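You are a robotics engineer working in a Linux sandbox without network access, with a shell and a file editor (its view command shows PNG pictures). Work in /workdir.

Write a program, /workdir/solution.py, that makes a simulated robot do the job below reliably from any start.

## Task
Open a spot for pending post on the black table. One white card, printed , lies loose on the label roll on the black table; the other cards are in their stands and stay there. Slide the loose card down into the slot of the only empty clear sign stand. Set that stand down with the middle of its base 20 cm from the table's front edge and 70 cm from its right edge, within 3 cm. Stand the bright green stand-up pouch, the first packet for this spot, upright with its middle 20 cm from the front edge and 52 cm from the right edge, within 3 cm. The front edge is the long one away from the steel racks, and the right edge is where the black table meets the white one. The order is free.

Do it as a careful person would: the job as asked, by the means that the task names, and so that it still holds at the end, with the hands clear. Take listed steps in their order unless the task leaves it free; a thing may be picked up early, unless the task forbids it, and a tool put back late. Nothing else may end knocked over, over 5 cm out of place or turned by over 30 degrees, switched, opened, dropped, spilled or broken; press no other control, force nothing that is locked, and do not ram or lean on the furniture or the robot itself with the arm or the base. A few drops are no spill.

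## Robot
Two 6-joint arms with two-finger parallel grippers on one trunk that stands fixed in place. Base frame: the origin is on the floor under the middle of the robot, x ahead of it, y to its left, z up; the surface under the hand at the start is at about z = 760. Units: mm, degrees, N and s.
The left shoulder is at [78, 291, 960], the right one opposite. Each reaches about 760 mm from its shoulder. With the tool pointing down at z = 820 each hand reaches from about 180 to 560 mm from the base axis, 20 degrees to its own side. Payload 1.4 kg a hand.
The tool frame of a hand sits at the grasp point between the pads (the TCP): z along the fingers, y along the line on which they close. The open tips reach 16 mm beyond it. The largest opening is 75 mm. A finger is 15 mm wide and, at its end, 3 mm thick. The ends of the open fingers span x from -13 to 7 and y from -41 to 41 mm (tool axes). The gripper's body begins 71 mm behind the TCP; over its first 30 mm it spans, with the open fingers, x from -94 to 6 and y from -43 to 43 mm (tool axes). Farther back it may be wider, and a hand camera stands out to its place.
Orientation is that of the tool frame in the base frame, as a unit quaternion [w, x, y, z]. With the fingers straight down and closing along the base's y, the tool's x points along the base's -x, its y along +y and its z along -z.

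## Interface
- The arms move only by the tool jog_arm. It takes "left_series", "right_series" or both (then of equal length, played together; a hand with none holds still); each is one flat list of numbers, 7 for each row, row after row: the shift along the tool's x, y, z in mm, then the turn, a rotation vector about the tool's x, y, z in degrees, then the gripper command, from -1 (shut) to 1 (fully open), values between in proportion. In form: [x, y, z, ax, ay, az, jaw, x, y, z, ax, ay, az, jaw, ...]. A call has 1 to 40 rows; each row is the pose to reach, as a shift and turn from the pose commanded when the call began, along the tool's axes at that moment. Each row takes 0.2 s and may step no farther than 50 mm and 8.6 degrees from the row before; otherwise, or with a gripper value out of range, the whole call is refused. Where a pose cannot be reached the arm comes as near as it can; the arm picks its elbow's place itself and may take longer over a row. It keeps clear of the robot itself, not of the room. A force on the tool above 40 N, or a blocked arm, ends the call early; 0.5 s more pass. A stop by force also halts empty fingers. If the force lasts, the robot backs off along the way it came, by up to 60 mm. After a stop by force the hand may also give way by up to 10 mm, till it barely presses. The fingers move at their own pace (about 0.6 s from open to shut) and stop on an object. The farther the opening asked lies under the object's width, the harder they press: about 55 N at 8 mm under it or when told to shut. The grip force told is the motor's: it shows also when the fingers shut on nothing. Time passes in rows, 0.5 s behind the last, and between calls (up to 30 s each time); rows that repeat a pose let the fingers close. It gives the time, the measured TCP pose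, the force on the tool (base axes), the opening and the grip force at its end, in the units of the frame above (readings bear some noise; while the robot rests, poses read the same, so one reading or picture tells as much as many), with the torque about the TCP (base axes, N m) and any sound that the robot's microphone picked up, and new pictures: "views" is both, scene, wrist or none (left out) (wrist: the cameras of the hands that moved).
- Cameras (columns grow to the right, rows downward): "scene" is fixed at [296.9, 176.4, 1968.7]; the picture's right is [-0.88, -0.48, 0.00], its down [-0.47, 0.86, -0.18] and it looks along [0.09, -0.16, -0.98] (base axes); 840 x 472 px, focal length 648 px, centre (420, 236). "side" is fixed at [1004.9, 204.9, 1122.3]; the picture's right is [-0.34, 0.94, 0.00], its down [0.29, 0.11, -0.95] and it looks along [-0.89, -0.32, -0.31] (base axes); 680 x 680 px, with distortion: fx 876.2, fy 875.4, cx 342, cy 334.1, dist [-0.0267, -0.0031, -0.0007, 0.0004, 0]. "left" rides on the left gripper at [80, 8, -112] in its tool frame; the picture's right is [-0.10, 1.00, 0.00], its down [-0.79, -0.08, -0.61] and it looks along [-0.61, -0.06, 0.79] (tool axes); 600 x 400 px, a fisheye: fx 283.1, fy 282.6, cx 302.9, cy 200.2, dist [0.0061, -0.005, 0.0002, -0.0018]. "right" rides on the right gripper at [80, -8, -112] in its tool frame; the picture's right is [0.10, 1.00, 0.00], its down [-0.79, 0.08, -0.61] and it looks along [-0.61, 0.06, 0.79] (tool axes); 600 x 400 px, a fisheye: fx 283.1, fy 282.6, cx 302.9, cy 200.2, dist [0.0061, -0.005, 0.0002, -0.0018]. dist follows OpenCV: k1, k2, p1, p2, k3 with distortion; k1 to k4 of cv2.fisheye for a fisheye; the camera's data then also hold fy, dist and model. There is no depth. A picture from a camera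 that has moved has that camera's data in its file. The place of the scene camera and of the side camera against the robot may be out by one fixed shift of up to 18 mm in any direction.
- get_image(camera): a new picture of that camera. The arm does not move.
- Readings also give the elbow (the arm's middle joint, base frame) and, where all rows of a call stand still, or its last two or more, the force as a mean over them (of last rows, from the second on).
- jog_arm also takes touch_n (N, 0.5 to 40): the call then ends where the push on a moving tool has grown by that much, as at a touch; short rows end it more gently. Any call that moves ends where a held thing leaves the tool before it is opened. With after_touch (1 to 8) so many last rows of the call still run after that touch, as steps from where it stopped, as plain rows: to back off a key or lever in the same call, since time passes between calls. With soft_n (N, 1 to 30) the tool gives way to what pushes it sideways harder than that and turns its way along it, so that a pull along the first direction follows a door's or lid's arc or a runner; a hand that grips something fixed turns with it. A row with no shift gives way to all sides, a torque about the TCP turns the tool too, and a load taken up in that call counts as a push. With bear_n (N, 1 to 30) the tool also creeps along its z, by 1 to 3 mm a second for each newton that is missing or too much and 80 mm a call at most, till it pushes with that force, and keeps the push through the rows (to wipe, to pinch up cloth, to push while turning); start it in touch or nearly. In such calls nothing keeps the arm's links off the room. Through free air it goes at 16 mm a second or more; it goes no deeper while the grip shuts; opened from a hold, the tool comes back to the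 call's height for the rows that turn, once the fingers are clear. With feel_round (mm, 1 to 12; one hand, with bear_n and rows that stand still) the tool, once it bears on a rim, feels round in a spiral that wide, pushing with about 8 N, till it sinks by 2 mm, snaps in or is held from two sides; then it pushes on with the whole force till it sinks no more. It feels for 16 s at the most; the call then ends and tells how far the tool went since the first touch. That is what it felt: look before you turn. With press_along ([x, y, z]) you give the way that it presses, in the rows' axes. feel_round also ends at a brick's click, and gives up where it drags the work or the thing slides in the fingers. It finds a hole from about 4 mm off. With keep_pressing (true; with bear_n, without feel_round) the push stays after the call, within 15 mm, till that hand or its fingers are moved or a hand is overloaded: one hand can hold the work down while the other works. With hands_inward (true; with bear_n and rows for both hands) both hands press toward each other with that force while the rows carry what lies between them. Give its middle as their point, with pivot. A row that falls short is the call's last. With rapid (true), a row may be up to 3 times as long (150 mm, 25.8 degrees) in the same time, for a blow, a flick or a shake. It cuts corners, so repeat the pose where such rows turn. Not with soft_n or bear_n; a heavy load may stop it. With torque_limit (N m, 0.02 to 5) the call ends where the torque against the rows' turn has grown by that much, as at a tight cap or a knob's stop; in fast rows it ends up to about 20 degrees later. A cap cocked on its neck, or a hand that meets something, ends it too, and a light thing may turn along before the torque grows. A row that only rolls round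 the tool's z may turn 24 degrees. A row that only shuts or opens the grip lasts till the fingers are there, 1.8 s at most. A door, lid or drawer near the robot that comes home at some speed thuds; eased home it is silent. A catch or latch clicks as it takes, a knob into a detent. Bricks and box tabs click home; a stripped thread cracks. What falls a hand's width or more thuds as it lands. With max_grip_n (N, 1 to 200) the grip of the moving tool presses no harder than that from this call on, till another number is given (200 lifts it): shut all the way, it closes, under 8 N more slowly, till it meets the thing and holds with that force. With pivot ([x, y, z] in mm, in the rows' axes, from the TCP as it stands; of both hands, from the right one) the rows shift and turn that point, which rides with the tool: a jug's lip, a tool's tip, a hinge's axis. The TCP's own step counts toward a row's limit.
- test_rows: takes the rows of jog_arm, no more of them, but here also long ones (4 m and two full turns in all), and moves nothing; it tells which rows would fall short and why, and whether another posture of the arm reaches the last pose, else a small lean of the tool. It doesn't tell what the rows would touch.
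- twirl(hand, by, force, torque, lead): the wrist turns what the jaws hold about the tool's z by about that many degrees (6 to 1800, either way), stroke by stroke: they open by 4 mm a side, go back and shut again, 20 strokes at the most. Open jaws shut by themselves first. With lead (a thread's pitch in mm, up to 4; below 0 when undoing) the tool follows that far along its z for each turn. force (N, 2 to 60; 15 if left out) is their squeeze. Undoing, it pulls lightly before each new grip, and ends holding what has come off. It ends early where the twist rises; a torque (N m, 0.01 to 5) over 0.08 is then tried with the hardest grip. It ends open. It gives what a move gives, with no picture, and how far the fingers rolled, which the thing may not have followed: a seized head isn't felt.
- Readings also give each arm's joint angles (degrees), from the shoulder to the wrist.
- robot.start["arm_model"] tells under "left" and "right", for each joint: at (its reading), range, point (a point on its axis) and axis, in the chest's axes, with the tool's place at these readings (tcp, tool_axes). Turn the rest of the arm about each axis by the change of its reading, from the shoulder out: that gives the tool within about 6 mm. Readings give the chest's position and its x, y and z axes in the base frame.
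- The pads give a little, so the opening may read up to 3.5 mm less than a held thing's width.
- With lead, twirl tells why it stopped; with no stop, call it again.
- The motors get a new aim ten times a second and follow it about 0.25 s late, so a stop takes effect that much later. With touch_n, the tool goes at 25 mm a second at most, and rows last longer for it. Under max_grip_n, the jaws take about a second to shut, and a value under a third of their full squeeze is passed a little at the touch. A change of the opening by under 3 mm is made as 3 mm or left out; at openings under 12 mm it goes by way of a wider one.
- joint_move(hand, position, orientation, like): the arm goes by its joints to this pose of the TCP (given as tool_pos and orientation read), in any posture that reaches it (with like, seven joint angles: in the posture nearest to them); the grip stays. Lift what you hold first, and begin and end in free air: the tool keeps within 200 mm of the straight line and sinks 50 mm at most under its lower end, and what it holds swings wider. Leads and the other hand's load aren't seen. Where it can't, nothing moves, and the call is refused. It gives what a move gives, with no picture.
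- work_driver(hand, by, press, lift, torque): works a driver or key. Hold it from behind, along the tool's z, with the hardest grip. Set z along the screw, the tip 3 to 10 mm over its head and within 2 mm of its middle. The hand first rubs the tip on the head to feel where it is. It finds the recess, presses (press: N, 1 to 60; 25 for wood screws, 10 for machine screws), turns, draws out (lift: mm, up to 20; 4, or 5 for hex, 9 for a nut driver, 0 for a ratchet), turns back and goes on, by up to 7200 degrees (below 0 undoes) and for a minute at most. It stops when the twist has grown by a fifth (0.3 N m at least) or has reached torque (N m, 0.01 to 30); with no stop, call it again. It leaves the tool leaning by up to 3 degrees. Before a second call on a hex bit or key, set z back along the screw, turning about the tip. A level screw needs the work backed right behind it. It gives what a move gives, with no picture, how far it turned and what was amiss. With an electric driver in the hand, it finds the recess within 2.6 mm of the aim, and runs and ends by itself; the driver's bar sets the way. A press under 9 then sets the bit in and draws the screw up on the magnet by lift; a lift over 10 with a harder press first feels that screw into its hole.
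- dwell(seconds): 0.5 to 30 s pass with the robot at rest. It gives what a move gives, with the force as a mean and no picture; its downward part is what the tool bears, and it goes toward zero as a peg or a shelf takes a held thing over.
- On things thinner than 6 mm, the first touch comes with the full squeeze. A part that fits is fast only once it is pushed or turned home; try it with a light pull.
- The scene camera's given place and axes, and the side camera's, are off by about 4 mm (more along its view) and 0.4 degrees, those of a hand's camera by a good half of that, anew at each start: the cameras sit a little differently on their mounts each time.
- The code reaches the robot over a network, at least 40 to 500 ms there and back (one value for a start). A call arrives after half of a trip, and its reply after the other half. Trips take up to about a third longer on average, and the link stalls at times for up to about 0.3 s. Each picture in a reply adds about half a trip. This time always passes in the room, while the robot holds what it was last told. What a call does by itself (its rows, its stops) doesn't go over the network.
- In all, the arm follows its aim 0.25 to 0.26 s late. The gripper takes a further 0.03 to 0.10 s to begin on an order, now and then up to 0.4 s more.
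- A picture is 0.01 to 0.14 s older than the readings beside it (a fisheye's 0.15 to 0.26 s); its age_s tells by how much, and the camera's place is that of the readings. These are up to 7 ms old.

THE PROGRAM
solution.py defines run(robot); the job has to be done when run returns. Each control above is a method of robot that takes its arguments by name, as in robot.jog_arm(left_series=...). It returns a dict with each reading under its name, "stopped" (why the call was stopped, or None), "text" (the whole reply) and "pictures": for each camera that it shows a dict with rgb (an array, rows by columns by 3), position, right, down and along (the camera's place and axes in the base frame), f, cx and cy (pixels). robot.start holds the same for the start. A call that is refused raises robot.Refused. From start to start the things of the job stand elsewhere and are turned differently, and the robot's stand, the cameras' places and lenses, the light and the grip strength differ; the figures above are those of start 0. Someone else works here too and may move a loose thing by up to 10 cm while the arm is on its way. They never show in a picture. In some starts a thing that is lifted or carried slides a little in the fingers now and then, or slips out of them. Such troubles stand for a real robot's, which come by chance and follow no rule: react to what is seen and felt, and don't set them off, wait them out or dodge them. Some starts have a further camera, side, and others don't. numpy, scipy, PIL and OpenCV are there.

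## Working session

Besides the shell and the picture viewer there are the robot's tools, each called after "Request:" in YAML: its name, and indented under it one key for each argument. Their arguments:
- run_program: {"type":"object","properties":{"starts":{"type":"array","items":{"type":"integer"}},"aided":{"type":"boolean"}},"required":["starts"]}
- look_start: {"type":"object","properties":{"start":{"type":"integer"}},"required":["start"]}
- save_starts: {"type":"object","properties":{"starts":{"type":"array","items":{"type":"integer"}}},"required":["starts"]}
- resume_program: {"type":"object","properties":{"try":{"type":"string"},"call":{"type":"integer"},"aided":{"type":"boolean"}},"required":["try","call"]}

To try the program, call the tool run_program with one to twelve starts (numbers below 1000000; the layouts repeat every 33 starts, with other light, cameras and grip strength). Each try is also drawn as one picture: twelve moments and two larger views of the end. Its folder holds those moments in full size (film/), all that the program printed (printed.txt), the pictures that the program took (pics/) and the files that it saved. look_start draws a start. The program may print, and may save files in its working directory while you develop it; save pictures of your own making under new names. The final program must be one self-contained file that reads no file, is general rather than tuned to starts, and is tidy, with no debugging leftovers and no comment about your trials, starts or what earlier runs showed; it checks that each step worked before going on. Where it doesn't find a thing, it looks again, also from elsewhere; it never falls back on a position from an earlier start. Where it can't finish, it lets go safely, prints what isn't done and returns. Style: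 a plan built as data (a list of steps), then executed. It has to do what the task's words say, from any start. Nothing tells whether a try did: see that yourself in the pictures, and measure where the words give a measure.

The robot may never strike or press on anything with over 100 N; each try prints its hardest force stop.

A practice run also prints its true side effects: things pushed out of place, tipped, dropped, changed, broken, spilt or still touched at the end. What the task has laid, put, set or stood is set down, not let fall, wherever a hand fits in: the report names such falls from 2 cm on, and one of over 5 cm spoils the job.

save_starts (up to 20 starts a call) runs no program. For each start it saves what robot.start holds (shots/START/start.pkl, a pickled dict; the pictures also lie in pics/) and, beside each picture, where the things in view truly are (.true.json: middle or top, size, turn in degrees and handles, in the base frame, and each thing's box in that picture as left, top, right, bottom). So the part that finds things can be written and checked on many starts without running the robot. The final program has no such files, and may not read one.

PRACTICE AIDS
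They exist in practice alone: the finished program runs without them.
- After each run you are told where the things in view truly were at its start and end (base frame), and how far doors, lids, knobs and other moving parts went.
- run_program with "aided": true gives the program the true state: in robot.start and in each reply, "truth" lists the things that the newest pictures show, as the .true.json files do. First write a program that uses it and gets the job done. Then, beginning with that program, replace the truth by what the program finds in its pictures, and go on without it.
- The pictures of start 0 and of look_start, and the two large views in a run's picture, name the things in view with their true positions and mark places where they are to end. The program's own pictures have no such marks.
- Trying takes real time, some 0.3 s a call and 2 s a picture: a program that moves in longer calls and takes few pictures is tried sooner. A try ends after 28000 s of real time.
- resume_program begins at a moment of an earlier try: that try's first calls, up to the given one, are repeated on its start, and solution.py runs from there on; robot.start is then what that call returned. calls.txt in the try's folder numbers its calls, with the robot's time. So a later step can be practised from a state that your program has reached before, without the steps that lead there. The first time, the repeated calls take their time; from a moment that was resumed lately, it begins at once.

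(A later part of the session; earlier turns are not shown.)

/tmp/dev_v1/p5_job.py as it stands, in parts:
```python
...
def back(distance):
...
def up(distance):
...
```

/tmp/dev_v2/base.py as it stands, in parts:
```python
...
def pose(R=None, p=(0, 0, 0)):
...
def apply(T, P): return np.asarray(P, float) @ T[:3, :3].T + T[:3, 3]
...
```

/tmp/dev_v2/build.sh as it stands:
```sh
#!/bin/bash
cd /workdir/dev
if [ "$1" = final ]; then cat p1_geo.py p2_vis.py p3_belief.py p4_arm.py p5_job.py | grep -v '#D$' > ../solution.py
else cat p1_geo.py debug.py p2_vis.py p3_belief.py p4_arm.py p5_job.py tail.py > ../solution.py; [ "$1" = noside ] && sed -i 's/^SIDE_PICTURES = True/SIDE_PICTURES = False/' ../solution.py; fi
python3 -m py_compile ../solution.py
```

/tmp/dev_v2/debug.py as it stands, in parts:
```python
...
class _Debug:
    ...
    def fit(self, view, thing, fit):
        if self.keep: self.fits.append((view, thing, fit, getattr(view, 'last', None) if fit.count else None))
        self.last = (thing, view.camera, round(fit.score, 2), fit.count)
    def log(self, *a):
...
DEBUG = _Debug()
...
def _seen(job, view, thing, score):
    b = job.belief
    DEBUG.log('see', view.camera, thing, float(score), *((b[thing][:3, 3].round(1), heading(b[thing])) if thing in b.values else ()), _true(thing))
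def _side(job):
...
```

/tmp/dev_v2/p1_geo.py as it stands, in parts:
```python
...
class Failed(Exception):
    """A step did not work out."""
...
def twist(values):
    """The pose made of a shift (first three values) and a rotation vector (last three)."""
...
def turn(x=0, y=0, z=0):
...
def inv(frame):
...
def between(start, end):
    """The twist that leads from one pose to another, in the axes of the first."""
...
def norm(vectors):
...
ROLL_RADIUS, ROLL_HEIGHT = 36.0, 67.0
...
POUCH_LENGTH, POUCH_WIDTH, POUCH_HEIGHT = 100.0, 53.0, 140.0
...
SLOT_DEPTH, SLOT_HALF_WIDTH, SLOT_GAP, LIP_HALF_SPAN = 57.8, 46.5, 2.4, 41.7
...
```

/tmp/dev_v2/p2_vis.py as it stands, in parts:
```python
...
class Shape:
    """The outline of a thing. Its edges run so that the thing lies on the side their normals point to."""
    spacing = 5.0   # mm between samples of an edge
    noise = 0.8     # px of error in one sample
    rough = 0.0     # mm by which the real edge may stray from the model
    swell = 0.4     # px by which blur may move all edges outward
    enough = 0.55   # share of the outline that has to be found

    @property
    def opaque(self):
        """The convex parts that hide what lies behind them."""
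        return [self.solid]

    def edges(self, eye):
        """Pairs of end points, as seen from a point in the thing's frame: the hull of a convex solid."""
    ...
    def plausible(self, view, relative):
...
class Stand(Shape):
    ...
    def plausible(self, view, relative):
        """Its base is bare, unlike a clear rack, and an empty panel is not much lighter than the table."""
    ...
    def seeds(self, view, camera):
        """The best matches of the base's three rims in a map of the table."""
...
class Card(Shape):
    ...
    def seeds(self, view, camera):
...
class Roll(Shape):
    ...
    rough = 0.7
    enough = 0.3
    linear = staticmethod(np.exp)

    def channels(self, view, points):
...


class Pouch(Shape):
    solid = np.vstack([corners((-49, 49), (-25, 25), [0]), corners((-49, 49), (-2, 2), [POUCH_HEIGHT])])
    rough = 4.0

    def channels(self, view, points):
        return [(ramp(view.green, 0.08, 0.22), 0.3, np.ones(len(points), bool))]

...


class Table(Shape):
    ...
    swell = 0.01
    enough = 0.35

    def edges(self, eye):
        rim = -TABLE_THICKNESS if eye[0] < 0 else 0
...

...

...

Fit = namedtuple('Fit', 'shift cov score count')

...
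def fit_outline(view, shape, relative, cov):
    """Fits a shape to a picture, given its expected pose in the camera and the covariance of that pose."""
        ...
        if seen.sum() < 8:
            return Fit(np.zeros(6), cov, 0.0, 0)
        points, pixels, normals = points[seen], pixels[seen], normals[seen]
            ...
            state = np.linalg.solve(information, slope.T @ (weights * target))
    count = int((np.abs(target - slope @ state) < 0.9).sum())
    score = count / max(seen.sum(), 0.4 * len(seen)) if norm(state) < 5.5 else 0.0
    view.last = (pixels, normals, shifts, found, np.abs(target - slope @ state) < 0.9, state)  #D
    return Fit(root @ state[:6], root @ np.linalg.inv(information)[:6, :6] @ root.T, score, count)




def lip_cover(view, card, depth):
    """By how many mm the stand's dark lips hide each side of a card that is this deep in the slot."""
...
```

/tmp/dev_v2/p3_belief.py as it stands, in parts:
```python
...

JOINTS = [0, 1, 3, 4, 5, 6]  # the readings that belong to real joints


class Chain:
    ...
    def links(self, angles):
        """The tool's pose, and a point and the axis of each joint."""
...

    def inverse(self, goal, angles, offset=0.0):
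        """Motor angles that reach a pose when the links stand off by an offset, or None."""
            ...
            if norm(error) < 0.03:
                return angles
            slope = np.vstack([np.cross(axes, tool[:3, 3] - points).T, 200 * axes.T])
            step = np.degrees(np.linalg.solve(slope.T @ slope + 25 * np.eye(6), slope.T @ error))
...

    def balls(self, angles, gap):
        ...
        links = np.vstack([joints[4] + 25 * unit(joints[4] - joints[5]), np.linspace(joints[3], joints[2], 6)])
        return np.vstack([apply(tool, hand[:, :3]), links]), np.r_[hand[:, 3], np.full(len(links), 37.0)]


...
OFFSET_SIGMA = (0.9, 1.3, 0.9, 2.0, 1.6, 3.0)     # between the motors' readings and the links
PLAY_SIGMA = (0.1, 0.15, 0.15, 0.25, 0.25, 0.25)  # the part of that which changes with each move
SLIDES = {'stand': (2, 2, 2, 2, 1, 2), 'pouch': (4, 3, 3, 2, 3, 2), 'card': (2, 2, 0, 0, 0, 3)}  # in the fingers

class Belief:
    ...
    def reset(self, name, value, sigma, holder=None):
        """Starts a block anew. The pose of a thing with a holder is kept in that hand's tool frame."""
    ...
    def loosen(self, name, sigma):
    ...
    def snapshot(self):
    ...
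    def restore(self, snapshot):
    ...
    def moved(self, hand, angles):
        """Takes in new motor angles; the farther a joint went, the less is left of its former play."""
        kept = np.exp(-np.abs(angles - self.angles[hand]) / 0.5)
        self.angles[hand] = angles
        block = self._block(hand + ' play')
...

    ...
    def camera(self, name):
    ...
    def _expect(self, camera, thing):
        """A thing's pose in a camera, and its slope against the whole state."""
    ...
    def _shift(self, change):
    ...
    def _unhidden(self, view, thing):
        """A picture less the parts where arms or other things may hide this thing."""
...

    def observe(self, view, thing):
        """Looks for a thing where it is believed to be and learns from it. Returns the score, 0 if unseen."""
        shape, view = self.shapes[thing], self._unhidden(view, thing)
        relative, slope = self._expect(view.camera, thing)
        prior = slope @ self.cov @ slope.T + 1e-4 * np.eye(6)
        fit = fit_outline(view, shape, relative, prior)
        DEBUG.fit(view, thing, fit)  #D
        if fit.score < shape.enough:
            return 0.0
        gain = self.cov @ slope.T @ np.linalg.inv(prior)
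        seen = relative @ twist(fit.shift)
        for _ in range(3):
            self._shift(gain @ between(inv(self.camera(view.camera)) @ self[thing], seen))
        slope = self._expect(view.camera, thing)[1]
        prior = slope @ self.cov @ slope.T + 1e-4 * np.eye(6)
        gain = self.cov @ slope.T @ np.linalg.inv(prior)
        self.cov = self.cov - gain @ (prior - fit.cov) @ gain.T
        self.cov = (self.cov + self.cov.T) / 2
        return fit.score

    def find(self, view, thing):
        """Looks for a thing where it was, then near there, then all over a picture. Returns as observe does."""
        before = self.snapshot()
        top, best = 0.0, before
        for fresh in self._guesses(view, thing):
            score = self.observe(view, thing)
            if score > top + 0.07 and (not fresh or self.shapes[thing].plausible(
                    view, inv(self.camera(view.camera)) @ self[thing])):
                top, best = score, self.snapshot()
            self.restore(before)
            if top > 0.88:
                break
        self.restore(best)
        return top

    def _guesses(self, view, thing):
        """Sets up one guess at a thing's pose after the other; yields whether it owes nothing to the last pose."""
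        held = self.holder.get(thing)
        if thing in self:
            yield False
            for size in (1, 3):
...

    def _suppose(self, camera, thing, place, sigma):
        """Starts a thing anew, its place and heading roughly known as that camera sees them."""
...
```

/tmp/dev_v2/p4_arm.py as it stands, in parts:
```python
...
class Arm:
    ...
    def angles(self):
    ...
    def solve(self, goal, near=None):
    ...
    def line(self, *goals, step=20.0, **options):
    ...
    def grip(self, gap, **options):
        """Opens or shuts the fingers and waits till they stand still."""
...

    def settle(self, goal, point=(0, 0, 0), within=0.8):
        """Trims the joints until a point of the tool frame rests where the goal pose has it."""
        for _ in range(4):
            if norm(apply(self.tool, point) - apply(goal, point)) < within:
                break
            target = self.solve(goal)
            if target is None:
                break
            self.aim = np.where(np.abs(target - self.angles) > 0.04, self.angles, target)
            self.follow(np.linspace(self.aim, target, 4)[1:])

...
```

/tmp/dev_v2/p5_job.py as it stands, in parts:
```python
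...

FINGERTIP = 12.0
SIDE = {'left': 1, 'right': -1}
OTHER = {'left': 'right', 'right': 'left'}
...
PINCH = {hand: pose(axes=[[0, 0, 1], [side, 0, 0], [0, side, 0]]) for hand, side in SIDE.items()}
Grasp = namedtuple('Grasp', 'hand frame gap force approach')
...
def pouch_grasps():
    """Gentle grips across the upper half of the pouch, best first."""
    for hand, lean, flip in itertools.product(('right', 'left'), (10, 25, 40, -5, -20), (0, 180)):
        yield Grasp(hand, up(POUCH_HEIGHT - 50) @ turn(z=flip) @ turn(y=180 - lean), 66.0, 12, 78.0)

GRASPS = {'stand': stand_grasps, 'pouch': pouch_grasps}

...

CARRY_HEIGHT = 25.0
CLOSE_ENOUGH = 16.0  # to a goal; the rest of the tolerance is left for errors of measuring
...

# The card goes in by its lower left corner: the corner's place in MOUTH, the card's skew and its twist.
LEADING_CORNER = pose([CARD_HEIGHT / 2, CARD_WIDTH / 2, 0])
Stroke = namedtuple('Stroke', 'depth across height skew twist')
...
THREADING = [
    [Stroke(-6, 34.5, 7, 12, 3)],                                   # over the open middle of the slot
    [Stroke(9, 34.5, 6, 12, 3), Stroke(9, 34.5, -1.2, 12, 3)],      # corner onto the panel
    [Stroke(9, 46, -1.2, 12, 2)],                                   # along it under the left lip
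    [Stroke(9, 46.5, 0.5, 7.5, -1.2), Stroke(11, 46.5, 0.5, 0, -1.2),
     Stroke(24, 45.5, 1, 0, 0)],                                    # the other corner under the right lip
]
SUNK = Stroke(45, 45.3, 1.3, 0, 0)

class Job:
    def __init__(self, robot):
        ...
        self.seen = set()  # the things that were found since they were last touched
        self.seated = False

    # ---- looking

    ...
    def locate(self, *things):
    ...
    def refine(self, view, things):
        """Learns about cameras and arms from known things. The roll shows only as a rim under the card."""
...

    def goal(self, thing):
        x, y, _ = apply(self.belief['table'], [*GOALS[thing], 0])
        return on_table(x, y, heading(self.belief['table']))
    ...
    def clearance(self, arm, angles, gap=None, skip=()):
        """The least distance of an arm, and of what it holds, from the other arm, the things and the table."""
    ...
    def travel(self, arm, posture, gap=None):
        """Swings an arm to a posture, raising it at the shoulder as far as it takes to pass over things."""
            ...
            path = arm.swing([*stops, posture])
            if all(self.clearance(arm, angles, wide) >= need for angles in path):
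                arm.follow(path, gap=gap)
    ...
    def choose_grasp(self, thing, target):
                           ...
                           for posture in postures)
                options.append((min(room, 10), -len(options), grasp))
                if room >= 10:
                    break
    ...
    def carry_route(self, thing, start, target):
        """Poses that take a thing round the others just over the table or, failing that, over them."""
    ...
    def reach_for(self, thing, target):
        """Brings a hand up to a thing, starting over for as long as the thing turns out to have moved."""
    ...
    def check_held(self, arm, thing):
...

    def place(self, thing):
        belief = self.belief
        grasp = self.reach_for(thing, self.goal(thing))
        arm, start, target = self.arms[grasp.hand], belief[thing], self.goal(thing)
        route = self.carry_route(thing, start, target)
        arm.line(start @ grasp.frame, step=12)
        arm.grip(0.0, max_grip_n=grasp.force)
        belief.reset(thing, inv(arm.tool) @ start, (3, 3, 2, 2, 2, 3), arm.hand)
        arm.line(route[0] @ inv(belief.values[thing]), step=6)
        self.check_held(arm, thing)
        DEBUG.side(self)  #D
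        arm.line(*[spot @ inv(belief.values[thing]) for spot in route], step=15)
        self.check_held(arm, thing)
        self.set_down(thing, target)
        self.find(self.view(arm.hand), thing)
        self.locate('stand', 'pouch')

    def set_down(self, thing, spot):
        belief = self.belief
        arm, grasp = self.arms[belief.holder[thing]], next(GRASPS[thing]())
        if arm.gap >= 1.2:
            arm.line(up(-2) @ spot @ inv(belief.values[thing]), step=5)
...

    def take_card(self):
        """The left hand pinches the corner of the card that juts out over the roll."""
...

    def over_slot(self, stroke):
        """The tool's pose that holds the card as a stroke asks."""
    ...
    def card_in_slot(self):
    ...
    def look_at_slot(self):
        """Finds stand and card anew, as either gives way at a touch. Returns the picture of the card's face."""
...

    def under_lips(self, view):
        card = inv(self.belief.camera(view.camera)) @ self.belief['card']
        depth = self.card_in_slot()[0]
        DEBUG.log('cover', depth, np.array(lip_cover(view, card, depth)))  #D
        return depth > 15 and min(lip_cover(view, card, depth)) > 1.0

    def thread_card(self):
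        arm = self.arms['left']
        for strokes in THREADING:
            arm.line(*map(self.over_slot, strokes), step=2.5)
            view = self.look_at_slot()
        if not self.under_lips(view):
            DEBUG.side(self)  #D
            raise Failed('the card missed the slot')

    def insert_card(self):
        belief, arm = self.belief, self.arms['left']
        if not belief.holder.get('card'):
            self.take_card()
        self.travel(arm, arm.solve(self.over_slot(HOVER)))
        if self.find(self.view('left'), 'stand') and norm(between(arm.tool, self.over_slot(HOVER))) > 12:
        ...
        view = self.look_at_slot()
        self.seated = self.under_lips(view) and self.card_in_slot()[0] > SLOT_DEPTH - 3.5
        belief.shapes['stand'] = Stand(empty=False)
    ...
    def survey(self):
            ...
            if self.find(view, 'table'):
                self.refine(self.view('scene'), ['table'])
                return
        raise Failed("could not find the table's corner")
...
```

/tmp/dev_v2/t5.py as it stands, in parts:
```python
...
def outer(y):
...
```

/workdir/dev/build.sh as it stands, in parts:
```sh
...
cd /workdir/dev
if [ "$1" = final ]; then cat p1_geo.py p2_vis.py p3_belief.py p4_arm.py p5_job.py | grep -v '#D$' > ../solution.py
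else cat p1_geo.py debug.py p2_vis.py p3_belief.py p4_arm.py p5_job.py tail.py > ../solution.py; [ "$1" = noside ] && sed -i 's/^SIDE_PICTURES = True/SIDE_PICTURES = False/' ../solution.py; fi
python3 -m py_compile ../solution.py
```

```bash
cd /workdir/dev && python3 - <<'E'
import re
def sub(f,a,b,n=1):
    s=open(f).read(); assert s.count(a)>=1,(f,a); assert n!=1 or s.count(a)==1,(f,a,s.count(a)); open(f,'w').write(s.replace(a,b))
f='p2_vis.py'
sub(f,"""    enough = 0.55   # share of the outline that has to be found
""","""    enough = 0.55   # share of the outline that has to be found
    doubt = (0.2, 0.2, 0.2, 0.15, 0.15, 0.15)  # by how much a whole fit may be off
""")
sub(f,"""    enough = 0.3
    linear""","""    enough = 0.3
    doubt = (0.8, 0.8, 0.8, 0.5, 0.5, 0.5)
    linear""")
sub(f,"""    rough = 4.0
""","""    rough = 4.0
    doubt = (3, 2, 3, 2, 2, 2)
""")
sub(f,"""    enough = 0.35
""","""    enough = 0.35
    doubt = (3, 3, 3, 0.3, 0.3, 0.3)
""")
sub(f,"Fit = namedtuple('Fit', 'shift cov score count')","Fit = namedtuple('Fit', 'shift cov score surprise')")
sub(f,"return Fit(np.zeros(6), cov, 0.0, 0)","return Fit(np.zeros(6), cov, 0.0, 0.0)")
sub(f,"""    count = int((np.abs(target - slope @ state) < 0.9).sum())
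    score = count / max(seen.sum(), 0.4 * len(seen)) if norm(state) < 5.5 else 0.0
""","""    score = (np.abs(target - slope @ state) < 0.9).sum() / max(seen.sum(), 0.4 * len(seen))
""")
sub(f,"@ root.T, score, count)\n\n\n","@ root.T, score, norm(state))\n")
f='debug.py'
sub(f,"if fit.count else","if fit.score else"); sub(f,"fit.count)","round(fit.surprise, 1))")
sub(f,"DEBUG.log('see', view.camera, thing, float(score),","DEBUG.log('see', view.camera, thing, float(score), f'n{DEBUG.last[3]}',")
f='p3_belief.py'
sub(f,"""JOINTS = [0, 1, 3, 4, 5, 6]  # the readings that belong to real joints
""","""JOINTS = [0, 1, 3, 4, 5, 6]  # the readings that belong to real joints
TRUNK_FRONT, TRUNK_TOP, WRIST_RADIUS = 174.0, 870.0, 37.0
""")
sub(f,"""    def inverse(self""","""    def spares_trunk(self, angles):
        x, _, z = self.links(angles)[1][3]
        return np.hypot(max(x - TRUNK_FRONT, 0), max(z - TRUNK_TOP, 0)) > WRIST_RADIUS + 4

    def inverse(self""")
sub(f,"""                return angles
""","""                return angles if self.spares_trunk(angles) else None
""")
sub(f,"np.full(len(links), 37.0)","np.full(len(links), WRIST_RADIUS)")
sub(f,"""PLAY_SIGMA = (0.1, 0.15, 0.15, 0.25, 0.25, 0.25)  # the part of that which changes with each move
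""","""PLAY_SIGMA = (0.1, 0.08, 0.08, 0.12, 0.15, 0.15)  # the part of that which changes with each move
DRIFT = 0.03                                      # of the offsets, by the root of the degrees travelled
""")
sub(f,"""        kept = np.exp(-np.abs(angles - self.angles[hand]) / 0.5)
""","""        travel = np.abs(angles - self.angles[hand])
        kept = np.exp(-travel / 0.5)
        self.loosen(hand + ' offset', DRIFT * np.sqrt(travel))
""")
s=open(f).read()
a=s.index("    def observe("); b=s.index("    def _suppose(")
s=s[:a]+'''    def observe(self, view, thing):
        """Looks for a thing where it is believed to be and learns from it. Returns the score, 0 if unseen."""
        shape, view = self.shapes[thing], self._unhidden(view, thing)
        relative, slope = self._expect(view.camera, thing)
        doubt = np.diag(np.square(shape.doubt))
        spread = slope @ self.cov @ slope.T + 1e-4 * np.eye(6)
        fit = fit_outline(view, shape, relative, spread + doubt)
        DEBUG.fit(view, thing, fit)  #D
        if fit.score < shape.enough or fit.surprise > MOST_SURPRISE:
            return 0.0
        gain = self.cov @ slope.T @ np.linalg.inv(spread)
        seen = relative @ twist(spread @ np.linalg.solve(spread + doubt, fit.shift))
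        for _ in range(3):
            self._shift(gain @ between(inv(self.camera(view.camera)) @ self[thing], seen))
        slope = self._expect(view.camera, thing)[1]
        spread = slope @ self.cov @ slope.T + doubt
        gain = self.cov @ slope.T @ np.linalg.inv(spread)
        self.cov = self.cov - gain @ (spread - fit.cov) @ gain.T
        self.cov = (self.cov + self.cov.T) / 2
        return fit.score

    def find(self, view, thing):
        """Looks for a thing where it was, then near there, then all over a picture. Returns as observe does."""
        before = self.snapshot()
        top, best = 0.0, before
        for fresh in self._guesses(view, thing):
            score = self.observe(view, thing)
            if score > top + 0.07 and (not fresh or self.shapes[thing].plausible(
                    view, inv(self.camera(view.camera)) @ self[thing])):
                top, best = score, self.snapshot()
                DEBUG.best = DEBUG.last  #D
            self.restore(before)
            if top > 0.88:
                break
        self.restore(best)
        DEBUG.last = DEBUG.best if top else DEBUG.last  #D
        return top

    def _guesses(self, view, thing):
        """Sets up one guess at a thing's pose after the other; yields whether it owes nothing to the last pose."""
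        held = self.holder.get(thing)
        if thing in self:
            yield False
            for sigma in np.outer((1, 3), SLIDES[thing]) if held else ((5, 5, 0, 0, 0, 3), (20, 20, 0, 0, 0, 8)):
                self.loosen(thing, sigma)
                yield False
        if not held:
            for place, sigma in self.shapes[thing].seeds(view, self.camera(view.camera)):
                self._suppose(view.camera, thing, place, sigma)
                yield True

'''+s[b:]
s=s.replace("SLIDES = {","MOST_SURPRISE = 4.0                               # standard deviations by which a fit may differ from the belief\nSLIDES = {")
open(f,'w').write(s)
E
for r in 009_start5 009_start3; do python3 ev.py $r | cut -c1-90 | grep -v -E 'scene (roll|card)' | awk '$1<70 || $1>84'; done
```

```text
5 scene stand 0.92 n1.2 [ 0.5 -3.   0. ]
5 scene pouch 0.95 n3.5 [ 0.2 -5.2 -1. ]
6 right card 1.00 n0.9 [ 0.4 -5.6 -0.5] [ 0.07  0.39  0.29  0.98 -0.01  0.63] [ 0.  0.  0.
6 right pouch 0.92 n1.1 [ 0.5 -5.1 -1. ] [-0.02  0.13  0.06  1.49  0.04  0.6 ] [-0.    0. 
6 right roll 0.00 n1.4 [10.5 -2.8  0.5] [-0.02  0.13  0.06  1.49  0.04  0.6 ] [-0.    0.  
6 right table 0.92 n1.0 [-1.6 -7.7 -0. ] [-0.01 -0.11 -0.04  1.7   0.2   0.66] [-0.   -0. 
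7 scene table 0.93 n0.7 [-0.2 -7.4 -0. ]
9 left stand 1.00 n0.9 [ 2.6 -4.4  0. ] [ 0.38  0.06  0.18 -0.22  0.88 -0.56] [ 0.    0.  
11 left stand 1.00 n1.6 [ 2.6 -4.4  0. ] [ 0.26  0.07  0.12 -0.18  0.96 -0.54] [-0.08 -0.0
16 left stand 0.83 n0.4 [ 1.  -4.7  1. ] [ 0.24  0.07  0.1  -0.21  0.98 -0.55] [-0. -0. -0
19 left stand 1.00 n0.4 [ 3.5 -2.4 -1.2] [ 0.24  0.07  0.1  -0.21  0.98 -0.55] [ 0. -0. -0
23 left stand 1.00 n1.1 [ 3.8 -4.  -0. ] [ 0.41 -0.06  0.09  0.    0.89 -0.22] [ 0.   -0.0
25 scene stand 0.93 n1.8 [ 2.8 -2.1 -0. ]
25 scene pouch 0.95 n1.3 [ 0.9 -5.2 -1. ]
25 scene table 0.99 n0.2 [-0.  -6.8 -0. ]
27 right pouch 1.00 n1.6 [-0.8 -4.4 -1. ] [-0.68 -0.18 -0.11  2.07  0.09 -0.09] [-0.01 -0.
29 right pouch 1.00 n0.9 [-1.2 -4.3 -1. ] [-0.85 -0.24 -0.11  2.18  0.06 -0.25] [-0.02 -0.
34 right pouch 1.00 n0.7 [-4.3 -1.   4.3] [-0.82 -0.22 -0.1   2.18  0.07 -0.24] [-0.   -0.
37 right pouch 0.94 n1.7 [-4.1  2.4  8.4] [-0.79 -0.19 -0.08  2.17  0.09 -0.23] [-0.  0. -
40 right pouch 0.98 n1.7 [ 6.8 -0.   1. ] [-0.72 -0.71 -0.08  2.12  0.23 -0.06] [-0.   -0.
42 scene stand 0.93 n0.5 [ 2.1 -2.  -0. ]
42 scene pouch 0.98 n1.9 [ 4.5 -3.2  1. ]
42 scene table 0.97 n0.5 [-1.7 -7.4 -0. ]
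43 scene pouch 0.94 n1.4 [ 3.9 -3.3  1. ]
43 scene table 0.98 n0.4 [-1.6 -7.  -0. ]
45 left card 1.00 n2.3 [ 0.7 -2.6 -0.5] [ 0.3   0.06  0.66  0.23  0.41 -0.9 ] [ 0.02  0.02
45 left roll 0.81 n1.2 [ 0.2 -2.3  0.5] [ 0.24  0.11  0.6   0.28  0.28 -0.81] [ 0.02  0.03
47 left card 0.00 n0.5 [ 0.5 -2.4 -0.5] [ 0.24  0.11  0.6   0.28  0.28 -0.81] [ 0.    0.  
47 left roll 0.72 n1.8 [-0.  -2.3  0.5] [ 0.13  0.11  0.66  0.26  0.31 -0.79] [-0.09  0.  
   card grip z [ 479.7 -129.4  829. ]
63 left stand 0.97 n2.1 [ 2.7 -1.4 -0. ] [-0.1  -0.04  0.06  0.68  0.37 -0.56] [-0.03 -0.0
65 left stand 1.00 n0.2 [ 2.7 -1.4 -0. ] [-0.1  -0.04  0.03  0.72  0.36 -0.54] [-0.03 -0.0
66 right stand 0.98 n3.2 [ 0.8 -3.8 -0. ] [-1.    1.04 -0.82  2.39  0.26 -0.47] [ 0.    0.
66 right card 0.95 n3.5 [-1.6 -4.3 -0.4] [-0.86  1.06 -0.91  2.5   0.36 -0.45] [ 0.01  0.0
68 left stand 1.00 n1.0 [ 0.5 -3.1 -0. ] [ 0.28 -0.14  0.1   0.76  0.32 -0.48] [ 0.01 -0.0
69 right stand 1.00 n0.7 [ 0.  -3.4 -0. ] [-0.83  1.06 -0.96  2.56  0.42 -0.41] [ 0.    0.
69 right card 0.95 n1.4 [-0.6 -5.1  0.4] [-0.82  1.07 -0.95  2.55  0.4  -0.4 ] [ 0.01  0.0
85 right stand 1.00 n0.3 [-0.9 -3.  -0. ] [-0.72  1.03 -0.97  2.59  0.49 -0.33] [ 0.01  0.
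85 right card 1.00 n0.8 [-1.8 -3.9  1.1] [-0.66  1.06 -1.01  2.6   0.47 -0.33] [ 0.01  0.0
88 scene stand 1.00 n0.5 [-1.5 -2.4 -0. ]
88 scene pouch 0.93 n1.3 [ 0.1 -4.1  1. ]
88 scene table 0.98 n0.2 [-5.7 -6.3 -0. ]
5 scene stand 0.93 n0.9 [ 1.6 -8.8  0. ]
5 scene pouch 0.96 n3.6 [  1.8 -10.2  -1. ]
6 right card 0.90 n0.5 [ 1.2 -7.9 -0.5] [-0.11  0.17  0.02 -0.43  0.18  0.72] [-0.  0.  0.
6 right pouch 0.88 n1.7 [ 1.7 -4.3 -1. ] [-0.3  -0.05 -0.26  0.09  0.05  0.45] [-0. -0. -0
6 right roll 0.31 n0.7 [ 3.  -6.   0.5] [-0.29 -0.03 -0.29 -0.01  0.05  0.58] [-0. -0. -0.
6 right table 0.99 n2.7 [  0.5 -10.6  -0. ] [-0.25 -0.56 -0.59  0.58  0.44  0.78] [-0. -0.
7 scene table 0.98 n1.5 [ 1.9 -9.  -0. ]
9 left stand 1.00 n3.4 [-29.9  -0.4  -0. ] [ 0.23  0.43  0.62  2.1  -2.02  2.53] [ 0.    0
11 left stand 1.00 n2.8 [-16.8  -8.8  -0. ] [ 0.19  0.42  0.89  1.28 -2.4   1.25] [ 0.01 -
13 left stand 0.95 n1.7 [-18.5  -9.9  -0. ] [ 0.15  0.31  0.94  1.5  -2.99  0.65] [ 0.   -
18 left stand 0.99 n1.1 [-19.9  -9.6   0.5] [ 0.14  0.33  0.94  1.44 -2.94  0.66] [ 0. -0.
21 left stand 0.96 n0.2 [-18.3  -8.9  -0. ] [ 0.14  0.33  0.94  1.44 -2.94  0.66] [0. 0. 0
25 left stand 1.00 n1.2 [-19.   -9.4   0. ] [ 0.2   0.21  1.21  1.48 -3.17  0.66] [ 0.    
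27 scene stand 0.98 n3.0 [-5.5 -6.9  0. ]
27 scene pouch 0.94 n1.2 [-4.6 -8.8 -1. ]
27 scene table 0.94 n0.6 [ -2.2 -10.7  -0. ]
29 left stand 1.00 n2.1 [-9.2 -5.8  0. ] [-0.71  0.66  0.34  1.29 -2.96  1.09] [-0.02 -0.0
31 left stand 1.00 n0.6 [-9.4 -5.4  0. ] [-0.73  0.65  0.29  1.39 -2.98  1.09] [ 0.01 -0. 
36 left stand 1.00 n0.9 [-10.5  -4.6   0.6] [-0.74  0.65  0.27  1.39 -2.96  1.09] [ 0.  0.
39 left stand 1.00 n0.1 [-10.8  -4.8   0.7] [-0.74  0.65  0.27  1.39 -2.96  1.09] [ 0. -0.
43 left stand 1.00 n1.0 [-11.3  -4.6   0. ] [-0.84  0.64  0.46  1.34 -2.99  1.08] [-0.01  
45 scene stand 0.97 n1.8 [-10.1  -4.2   0. ]
45 scene pouch 0.95 n1.2 [-9.3 -6.6 -1. ]
45 scene table 0.97 n0.4 [-6.4 -8.  -0. ]
47 right pouch 0.92 n1.6 [-8.8 -5.  -1. ] [-0.33 -0.79 -0.16  1.25  0.44 -0.18] [ 0.    0.
49 right pouch 0.93 n1.3 [-8.2 -4.5 -1. ] [-0.15 -0.86 -0.11  1.29  0.42 -0.06] [ 0.01  0.
55 right pouch 0.98 n0.7 [-7.  -2.4  4. ] [-0.16 -0.84 -0.08  1.25  0.44 -0.06] [ 0.  0.  
58 right pouch 0.94 n1.0 [-5.9 -2.1  5.8] [-0.14 -0.82 -0.06  1.23  0.46 -0.06] [ 0.  0. -
62 right pouch 0.94 n1.3 [ 0.5 -2.5  1. ] [-0.22 -1.2  -0.08  1.24  0.51 -0.09] [-0.   -0.
64 scene stand 0.97 n0.5 [-9.3 -2.7  0. ]
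64 scene pouch 0.98 n2.7 [-4.  -3.2  1. ]
64 scene table 0.97 n0.4 [-5.8 -6.4 -0. ]
65 scene pouch 0.98 n2.2 [-5.2 -3.2  1. ]
65 scene table 0.97 n0.3 [-5.7 -6.3 -0. ]
67 left card 1.00 n2.8 [-7.8 -1.6 -0.5] [-1.42  0.83 -0.03  1.9  -3.92  0.12] [ 0.02  0.01
67 left roll 0.89 n1.0 [-7.8 -1.9  0.5] [-1.47  0.9  -0.11  1.91 -4.01  0.14] [ 0.02  0.01
85 left card 1.00 n0.6 [-7.6 -1.3 -0.5] [-1.65  1.05 -0.33  1.67 -4.24  0.02] [ 0.   -0.  
85 left roll 0.90 n0.6 [-7.5 -1.6  0.5] [-1.67  1.09 -0.34  1.64 -4.27  0.02] [ 0.   -0.  
90 scene stand 0.97 n0.4 [-7.  -0.2  0. ]
90 scene pouch 0.97 n2.0 [-6.1 -1.6  1. ]
90 scene table 0.96 n0.2 [-7.4 -3.7 -0. ]
```

```bash
cd /workdir/dev && cat > ed.py <<'E'
def sub(f,a,b,n=1):
    s=open(f).read(); assert s.count(a)>=1,(f,a); assert n!=1 or s.count(a)==1,(f,a,s.count(a)); open(f,'w').write(s.replace(a,b))
def span(f,a,b,new):
    s=open(f).read(); i=s.index(a); j=s.index(b,i) if b else len(s); open(f,'w').write(s[:i]+new+s[j:])
E
python3 - <<'E'
from ed import *
f='p3_belief.py'
span(f,"        held = self.holder.get(thing)\n","    def _suppose",'''        if self.holder.get(thing):
            for size in (0, 1, 3):
                self.loosen(thing, size * np.array(SLIDES[thing]))
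                yield False
            return
        if thing in self:
            yield False
            self.loosen(thing, (4, 4, 0, 0, 0, 3))
            yield False
            self._suppose(view.camera, thing, self[thing], (20, 20, 0, 0, 0, 8))
            yield False
        for place, sigma in self.shapes[thing].seeds(view, self.camera(view.camera)):
            self._suppose(view.camera, thing, place, sigma)
            yield True

''')
f='p4_arm.py'
sub(f,"def settle(self, goal, point=(0, 0, 0), within=0.8):","def settle(self, goal):")
sub(f,'''"""Trims the joints until a point of the tool frame rests where the goal pose has it."""
        for _ in range(4):
            if norm(apply(self.tool, point) - apply(goal, point)) < within:
                break
            target = self.solve(goal)
            if target is None:
                break
            self.aim = np.where(np.abs(target - self.angles) > 0.04, self.angles, target)
''','''"""Trims the joints that came to rest off a pose."""
        for _ in range(2):
            target = self.solve(goal)
            if target is None or norm(between(self.tool, goal)[:3]) < 2:
                break
            self.aim = np.where(np.abs(target - self.angles) > 0.12, self.angles, target)
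''')
f='p5_job.py'
sub(f,"FINGERTIP = 12.0\n","FINGERTIP = 16.0\nFINGER_EDGE = np.linspace((-8, 0, FINGERTIP), (-58, 0, FINGERTIP - 60), 30)  # the sloping one\n")
span(f,"    for hand, lean, flip in","GRASPS = ",'''    for lean, hand, flip in itertools.product((10, 22, -5, 30, -20), ('right', 'left'), (0, 180)):
        frame = up(POUCH_HEIGHT) @ turn(z=flip) @ pose([-4, 0, -50]) @ turn(y=180 - lean)
        yield Grasp(hand, frame, 58.0, 12, 78.0)


def card_pinches(roll):
    """Pinches of the card's top left corner that just pass the roll, given in the card's frame, best first.

    Each comes as the pose that the arm takes, which may dip toward the card, and that of the card once pinched.
    """
    ways = itertools.product((-10, 0, 10, -20, 20, -35), range(0, 20, 2))
    for swing, dip in sorted(ways, key=lambda way: abs(way[0] + 10) / 4 + way[1]):
        for across in np.arange(34, 53, 0.5):
            tip = pose([-23, across, 0]) @ turn(z=swing) @ PINCH['left']
            if norm(apply(inv(roll) @ tip @ back(FINGERTIP), FINGER_EDGE)[:, :2]).min() > ROLL_RADIUS:
                yield tip @ turn(x=dip) @ back(FINGERTIP), inv(tip @ back(FINGERTIP))
                break


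''')
sub(f,"CARRY_HEIGHT = 25.0","CARRY_HEIGHT = 20.0")
sub(f,"SUNK = Stroke(45,","SUNK = Stroke(50,")
sub(f,"""            if all(self.clearance(arm, angles, wide) >= need for angles in path):""","""            if all(self.clearance(arm, angles, wide) >= need and arm.chain.spares_trunk(angles) for angles in path):""")
sub(f,"""    def goal(self, thing):
""","""    def glance(self, camera):
        \"\"\"Takes note of whatever has moved, as far as one picture shows it.\"\"\"
        view = self.view(camera)
        for thing in sorted(self.seen - {'table'}, key=lambda thing: (bool(self.belief.holder[thing]), thing)):
            if not (thing == 'card' and self.seated):
                self.find(view, thing)
        self.refine(view, [])

    def goal(self, thing):
        if 'table' not in self.seen:
            raise Failed("the table's edges are not known")
""")
sub(f,"""                options.append((min(room, 10), -len(options), grasp))
                if room >= 10:""","""                options.append((min(room, 6), -len(options), grasp))
                if room >= 6:""")
span(f,"    def place(self, thing):","    def set_down",'''    def place(self, thing):
        belief, target = self.belief, self.goal(thing)
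        if thing not in self.seen:
            self.locate(thing)
        grasp = self.reach_for(thing, target)
        arm, start = self.arms[grasp.hand], belief[thing]
        arm.line(start @ grasp.frame, step=12)
        arm.grip(0.0, max_grip_n=grasp.force)
        belief.reset(thing, inv(arm.tool) @ start, (3, 3, 2, 2, 2, 3), arm.hand)
        arm.line(up(CARRY_HEIGHT) @ arm.tool, step=6)
        self.check_held(arm, thing)
        self.glance('scene')
        route = self.carry_route(thing, start, target)
        arm.line(*[spot @ inv(belief.values[thing]) for spot in route], step=15)
        self.check_held(arm, thing)
        self.glance(OTHER[arm.hand])
        self.set_down(thing, self.goal(thing))
        self.find(self.view(arm.hand), thing)
        self.locate('stand', 'pouch')

''')
span(f,"    def take_card(self):","    def over_slot",'''    def choose_pinch(self):
        """The best pinch of the card that the left arm can reach, coming from above and then from the side."""
        arm, card = self.arms['left'], self.belief['card']
        for frame, held in card_pinches(inv(card) @ self.belief['roll']):
            pinch = card @ frame
            poses = (pose([-3, 0, -3]) @ pinch @ turn(x=-1), pose([-3, 0, -3]) @ pinch @ BESIDE @ turn(x=-1),
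                     pinch @ ABOVE)
            if all(arm.solve(tool, LEVEL_POSTURE) is not None for tool in poses):
                DEBUG.log('pinch', between(np.eye(4), frame @ up(FINGERTIP) @ inv(PINCH['left'])))  #D
                return pinch, held
        raise Failed('no way to pinch the card')

    def take_card(self):
        """The left hand pinches the corner of the card that juts out over the roll."""
        belief, arm = self.belief, self.arms['left']
        self.locate('card')
        for _ in range(4):
            aimed = belief['card']
            self.travel(arm, arm.solve(self.choose_pinch()[0] @ ABOVE, LEVEL_POSTURE), gap=24)
            view = self.view('left')
            if not self.find(view, 'card'):
                raise Failed('lost sight of the card')
            self.refine(view, [])
            if norm(between(aimed, belief['card'])) < 20:
                break
        pinch, held = self.choose_pinch()
        arm.line(up(45) @ pinch @ BESIDE, pinch @ BESIDE, step=10)
        self.refine(self.view('left'), [])
        pinch, held = self.choose_pinch()
        arm.line(pinch @ pose(0.7 * BESIDE[:3, 3]), pinch, step=4)
        arm.settle(pinch)
        DEBUG.side(self)  #D
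        arm.grip(0.0, max_grip_n=200)
        belief.reset('card', held, (2.5, 2.5, 0.5, 0.5, 0.5, 3), 'left')
        self.card_taken_at = pinch
        arm.line(up(40) @ arm.tool, step=8)
        DEBUG.side(self)  #D

''')
sub(f,"""# The card goes in by""","""# From the pinch of the card: where the hand looks at it, and where it comes down next to it.
ABOVE, BESIDE = pose([-35, 95, -20]), pose([32, 0, -3])
LEVEL_POSTURE = np.array([40.0, 50, 120, -70, 90, -90])

# The card goes in by""")
sub(f,"        self.seated = False\n","        self.seated = False\n        self.card_taken_at = None\n")
span(f,"    def under_lips","    def insert_card",'''    def under_lips(self, view):
        """The near lip must cover the card. The far one hardly shows, so there the card's height counts too."""
        depth, _, height = self.card_in_slot()[:3]
        far, near = lip_cover(view, inv(self.belief.camera(view.camera)) @ self.belief['card'], depth)
        DEBUG.log('cover', depth, height, far, near)  #D
        return bool(depth > 15 and near > 1.5 and (far > 1.0 or height < 3.0))

    def thread_card(self):
        arm = self.arms['left']
        for strokes in THREADING:
            for repeated in (strokes, strokes[-1:], strokes[-1:]):
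                arm.line(*map(self.over_slot, repeated), step=2.5)
                view = self.look_at_slot()
                if abs(self.card_in_slot()[1] - strokes[-1].across) < 2.2:
                    break
        if not self.under_lips(view):
            DEBUG.side(self)  #D
            raise Failed('the card missed the slot')

''')
sub(f,"self.seated = self.under_lips(view) and self.card_in_slot()[0] > SLOT_DEPTH - 3.5","self.seated = self.under_lips(view) and bool(self.card_in_slot()[0] > SLOT_DEPTH - 3.5)")
sub(f,"""                self.refine(self.view('scene'), ['table'])
""","""                self.refine(self.view('left'), ['stand', 'card', 'pouch'])
                self.refine(self.view('scene'), ['table'])
""")
E
cat > /workdir/dev/sum.sh <<'E'
#!/bin/bash
for d in /workdir/runs/$1_*; do echo "== $(basename $d)"; grep -E "${2:-TROUBLE|^miss|^cover|Error|REFUSED}" $d/log.txt | uniq | cut -c1-170 | tr '\n' ';' | sed 's/  */ /g'; echo; done
E
chmod +x sum.sh; ./build.sh
```

```text
(no output)
```

Request:
run_program:
  starts: [1,2,3,6,8,9]
  aided: true

```text
start 1: the program ran to its end; ended at 146 s after 88 calls; force stops 0; side effects: none; picture: runs/011_start1/film.png
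truly, at the start (base frame, mm): status card middle [460.0, -120.0, 828.0], turned 90.0 degrees; pending sign stand slot top [476.0, 53.0, 767.0], turned 90.0 degrees; pending sign stand middle [394.0, 53.0, 786.0], turned 90.0 degrees; black table middle [679.0, 530.0, 380.0], turned -90.0 degrees; green stand-up pouch middle [336.0, -105.0, 830.0], turned -90.0 degrees; small kraft pending parcel middle [555.0, -440.0, 795.0], turned -88.0 degrees; label roll middle [450.0, -120.0, 793.0], turned -90.0 degrees; dented exception parcel middle [592.0, -615.0, 791.0], turned -95.0 degrees
truly, at the end (base frame, mm): status card middle [503.0, 155.0, 793.0], turned 89.0 degrees; pending sign stand slot top [524.0, 154.0, 767.0], turned 89.0 degrees; pending sign stand middle [442.0, 155.0, 786.0], turned 89.0 degrees; black table middle [679.0, 530.0, 380.0], turned -90.0 degrees; green stand-up pouch middle [436.0, -32.0, 828.0]; small kraft pending parcel middle [555.0, -440.0, 795.0], turned -88.0 degrees; label roll middle [450.0, -120.0, 793.0], turned -90.0 degrees
Done.

start 2: the program ran to its end; ended at 125 s after 85 calls; force stops 0; side effects: none; picture: runs/011_start2/film.png
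truly, at the start (base frame, mm): status card middle [560.0, -120.0, 828.0], turned 90.0 degrees; pending sign stand slot top [551.0, 59.0, 767.0], turned 90.0 degrees; pending sign stand middle [469.0, 59.0, 786.0], turned 90.0 degrees; black table middle [779.0, 530.0, 380.0], turned -90.0 degrees; green stand-up pouch middle [425.0, -124.0, 830.0], turned -90.0 degrees; label roll middle [550.0, -120.0, 793.0], turned -90.0 degrees; small kraft pending parcel middle [655.0, -440.0, 795.0], turned -88.0 degrees
truly, at the end (base frame, mm): status card middle [600.0, 159.0, 793.0], turned 90.0 degrees; pending sign stand slot top [621.0, 157.0, 767.0], turned 90.0 degrees; pending sign stand middle [539.0, 158.0, 786.0], turned 90.0 degrees; black table middle [779.0, 530.0, 380.0], turned -90.0 degrees; green stand-up pouch middle [532.0, -23.0, 828.0]
Done.

start 3: the program ran to its end; ended at 137 s after 104 calls; force stops 0; side effects: none; picture: runs/011_start3/film.png
truly, at the start (base frame, mm): status card middle [460.0, -120.0, 828.0], turned 90.0 degrees; pending sign stand slot top [471.0, 33.0, 767.0], turned 90.0 degrees; pending sign stand middle [389.0, 33.0, 786.0], turned 90.0 degrees; black table middle [679.0, 530.0, 380.0], turned -90.0 degrees; green stand-up pouch middle [328.0, -105.0, 830.0], turned -90.0 degrees; label roll middle [450.0, -120.0, 793.0], turned -90.0 degrees; small kraft pending parcel middle [555.0, -440.0, 795.0], turned -88.0 degrees; dented exception parcel middle [592.0, -615.0, 791.0], turned -95.0 degrees
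truly, at the end (base frame, mm): status card middle [504.0, 158.0, 793.0], turned 90.0 degrees; pending sign stand slot top [526.0, 158.0, 767.0], turned 90.0 degrees; pending sign stand middle [443.0, 158.0, 786.0], turned 90.0 degrees; black table middle [679.0, 530.0, 380.0], turned -90.0 degrees; green stand-up pouch middle [436.0, -19.0, 828.0]; small kraft pending parcel middle [555.0, -440.0, 795.0], turned -88.0 degrees; label roll middle [450.0, -120.0, 793.0], turned -90.0 degrees
Trouble: the left arm stopped: it fell short of its path
Done.

start 6: the program ran to its end; ended at 131 s after 84 calls; force stops 0; side effects: none; picture: runs/011_start6/film.png
truly, at the start (base frame, mm): status card middle [510.0, -120.0, 828.0], turned 90.0 degrees; pending sign stand slot top [476.0, 41.0, 767.0], turned 90.0 degrees; pending sign stand middle [394.0, 41.0, 786.0], turned 90.0 degrees; black table middle [729.0, 530.0, 380.0], turned -90.0 degrees; green stand-up pouch middle [396.0, -154.0, 830.0], turned -90.0 degrees; label roll middle [500.0, -120.0, 793.0], turned -90.0 degrees; small kraft pending parcel middle [605.0, -440.0, 795.0], turned -88.0 degrees; dented exception parcel middle [642.0, -615.0, 791.0], turned -95.0 degrees
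truly, at the end (base frame, mm): status card middle [553.0, 155.0, 793.0], turned 90.0 degrees; pending sign stand slot top [574.0, 154.0, 767.0], turned 90.0 degrees; pending sign stand middle [492.0, 155.0, 786.0], turned 90.0 degrees; black table middle [729.0, 530.0, 380.0], turned -90.0 degrees; green stand-up pouch middle [486.0, -25.0, 828.0]; small kraft pending parcel middle [605.0, -440.0, 795.0], turned -88.0 degrees
Done.

start 8: the program ran to its end; ended at 155 s after 83 calls; force stops 0; side effects: none; picture: runs/011_start8/film.png
truly, at the start (base frame, mm): status card middle [560.0, -120.0, 828.0], turned 90.0 degrees; pending sign stand slot top [573.0, 26.0, 767.0], turned 90.0 degrees; pending sign stand middle [491.0, 26.0, 786.0], turned 90.0 degrees; black table middle [779.0, 530.0, 380.0], turned -90.0 degrees; green stand-up pouch middle [429.0, -155.0, 830.0], turned -90.0 degrees; label roll middle [550.0, -120.0, 793.0], turned -90.0 degrees
truly, at the end (base frame, mm): status card middle [598.0, 159.0, 793.0], turned 90.0 degrees; pending sign stand slot top [619.0, 158.0, 767.0], turned 90.0 degrees; pending sign stand middle [537.0, 158.0, 786.0], turned 90.0 degrees; black table middle [779.0, 530.0, 380.0], turned -90.0 degrees; green stand-up pouch middle [532.0, -22.0, 828.0]
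Done.

start 9: the program ran to its end; ended at 124 s after 85 calls; force stops 0; side effects: none; picture: runs/011_start9/film.png
truly, at the start (base frame, mm): status card middle [560.0, -120.0, 828.0], turned 90.0 degrees; pending sign stand slot top [503.0, 24.0, 767.0], turned 90.0 degrees; pending sign stand middle [421.0, 24.0, 786.0], turned 90.0 degrees; black table middle [779.0, 530.0, 380.0], turned -90.0 degrees; green stand-up pouch middle [386.0, -119.0, 830.0], turned -90.0 degrees; label roll middle [550.0, -120.0, 793.0], turned -90.0 degrees
truly, at the end (base frame, mm): status card middle [597.0, 160.0, 793.0], turned 91.0 degrees; pending sign stand slot top [618.0, 159.0, 767.0], turned 91.0 degrees; pending sign stand middle [536.0, 158.0, 786.0], turned 91.0 degrees; black table middle [779.0, 530.0, 380.0], turned -90.0 degrees; green stand-up pouch middle [533.0, -21.0, 828.0]
Done.
```

```bash
cd /workdir/dev && ./sum.sh 011
```

```text
== 011_start1
miss stand [ -46.43 -102.08];miss stand [ 1.82 -0.8 ];miss pouch [-103.8 -80.9];miss pouch [-2.47 -6.52];cover 24.41 0.08 1.80 5.21;cover 50.79 0.15 -3.86 5.67;cover 57.45 0.61 3.20 5.76;miss stand [1.39 0.86];miss pouch [-2.71 -6.23];
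== 011_start2
miss stand [-72.81 -95.72];miss stand [ 1.18 -2.03];miss pouch [-115.46 -101.65];miss pouch [-4.41 2.07];cover 22.97 1.03 1.90 6.24;cover 51.05 0.88 -1.64 5.23;cover 57.22 1.57 4.24 5.27;miss stand [-1.44 3.03];miss pouch [-5.73 1.36];
== 011_start3
miss stand [ -53.84 -123.08];miss stand [ 1.18 -1.42];miss pouch [-111.78 -86.17];miss pouch [-3.1 1.79];cover 20.50 -0.29 1.91 6.92;TROUBLE the left arm stopped: it fell short of its path;cover 22.45 0.41 1.97 6.51;cover 49.48 0.55 1.48 5.25;cover 57.38 1.06 2.94 5.90;miss stand [2.08 0.64];miss pouch [-4.47 2.39];
== 011_start6
miss stand [ -97.22 -115.62];miss stand [ 0.27 -2.85];miss pouch [ -93.81 -132.13];miss pouch [-3.65 -0.52];cover 22.52 0.54 2.01 5.59;cover 49.32 0.55 4.02 4.13;cover 57.66 0.62 3.83 5.15;miss stand [ 1.21 -0.73];miss pouch [-4.79 -1.29];
== 011_start8
miss stand [ -48.33 -132.63];miss stand [-2.08 -1.14];miss pouch [-111.24 -134.49];miss pouch [-5.87 -0.67];cover 24.33 0.50 1.79 7.04;cover 49.60 0.49 -0.41 6.64;cover 57.31 0.95 2.96 6.61;miss stand [-3.62 0.31];miss pouch [-6.87 -0.7 ];
== 011_start9
miss stand [-117.2 -134.34];miss stand [-0.59 -0.62];miss pouch [-151.54 -98.57];miss pouch [-4.48 0.16];cover 23.29 0.08 0.45 7.16;cover 50.71 0.51 -3.90 5.47;cover 57.15 0.92 3.18 6.36;miss stand [-3. 0.5];miss pouch [-5.84 -0.5 ];
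```

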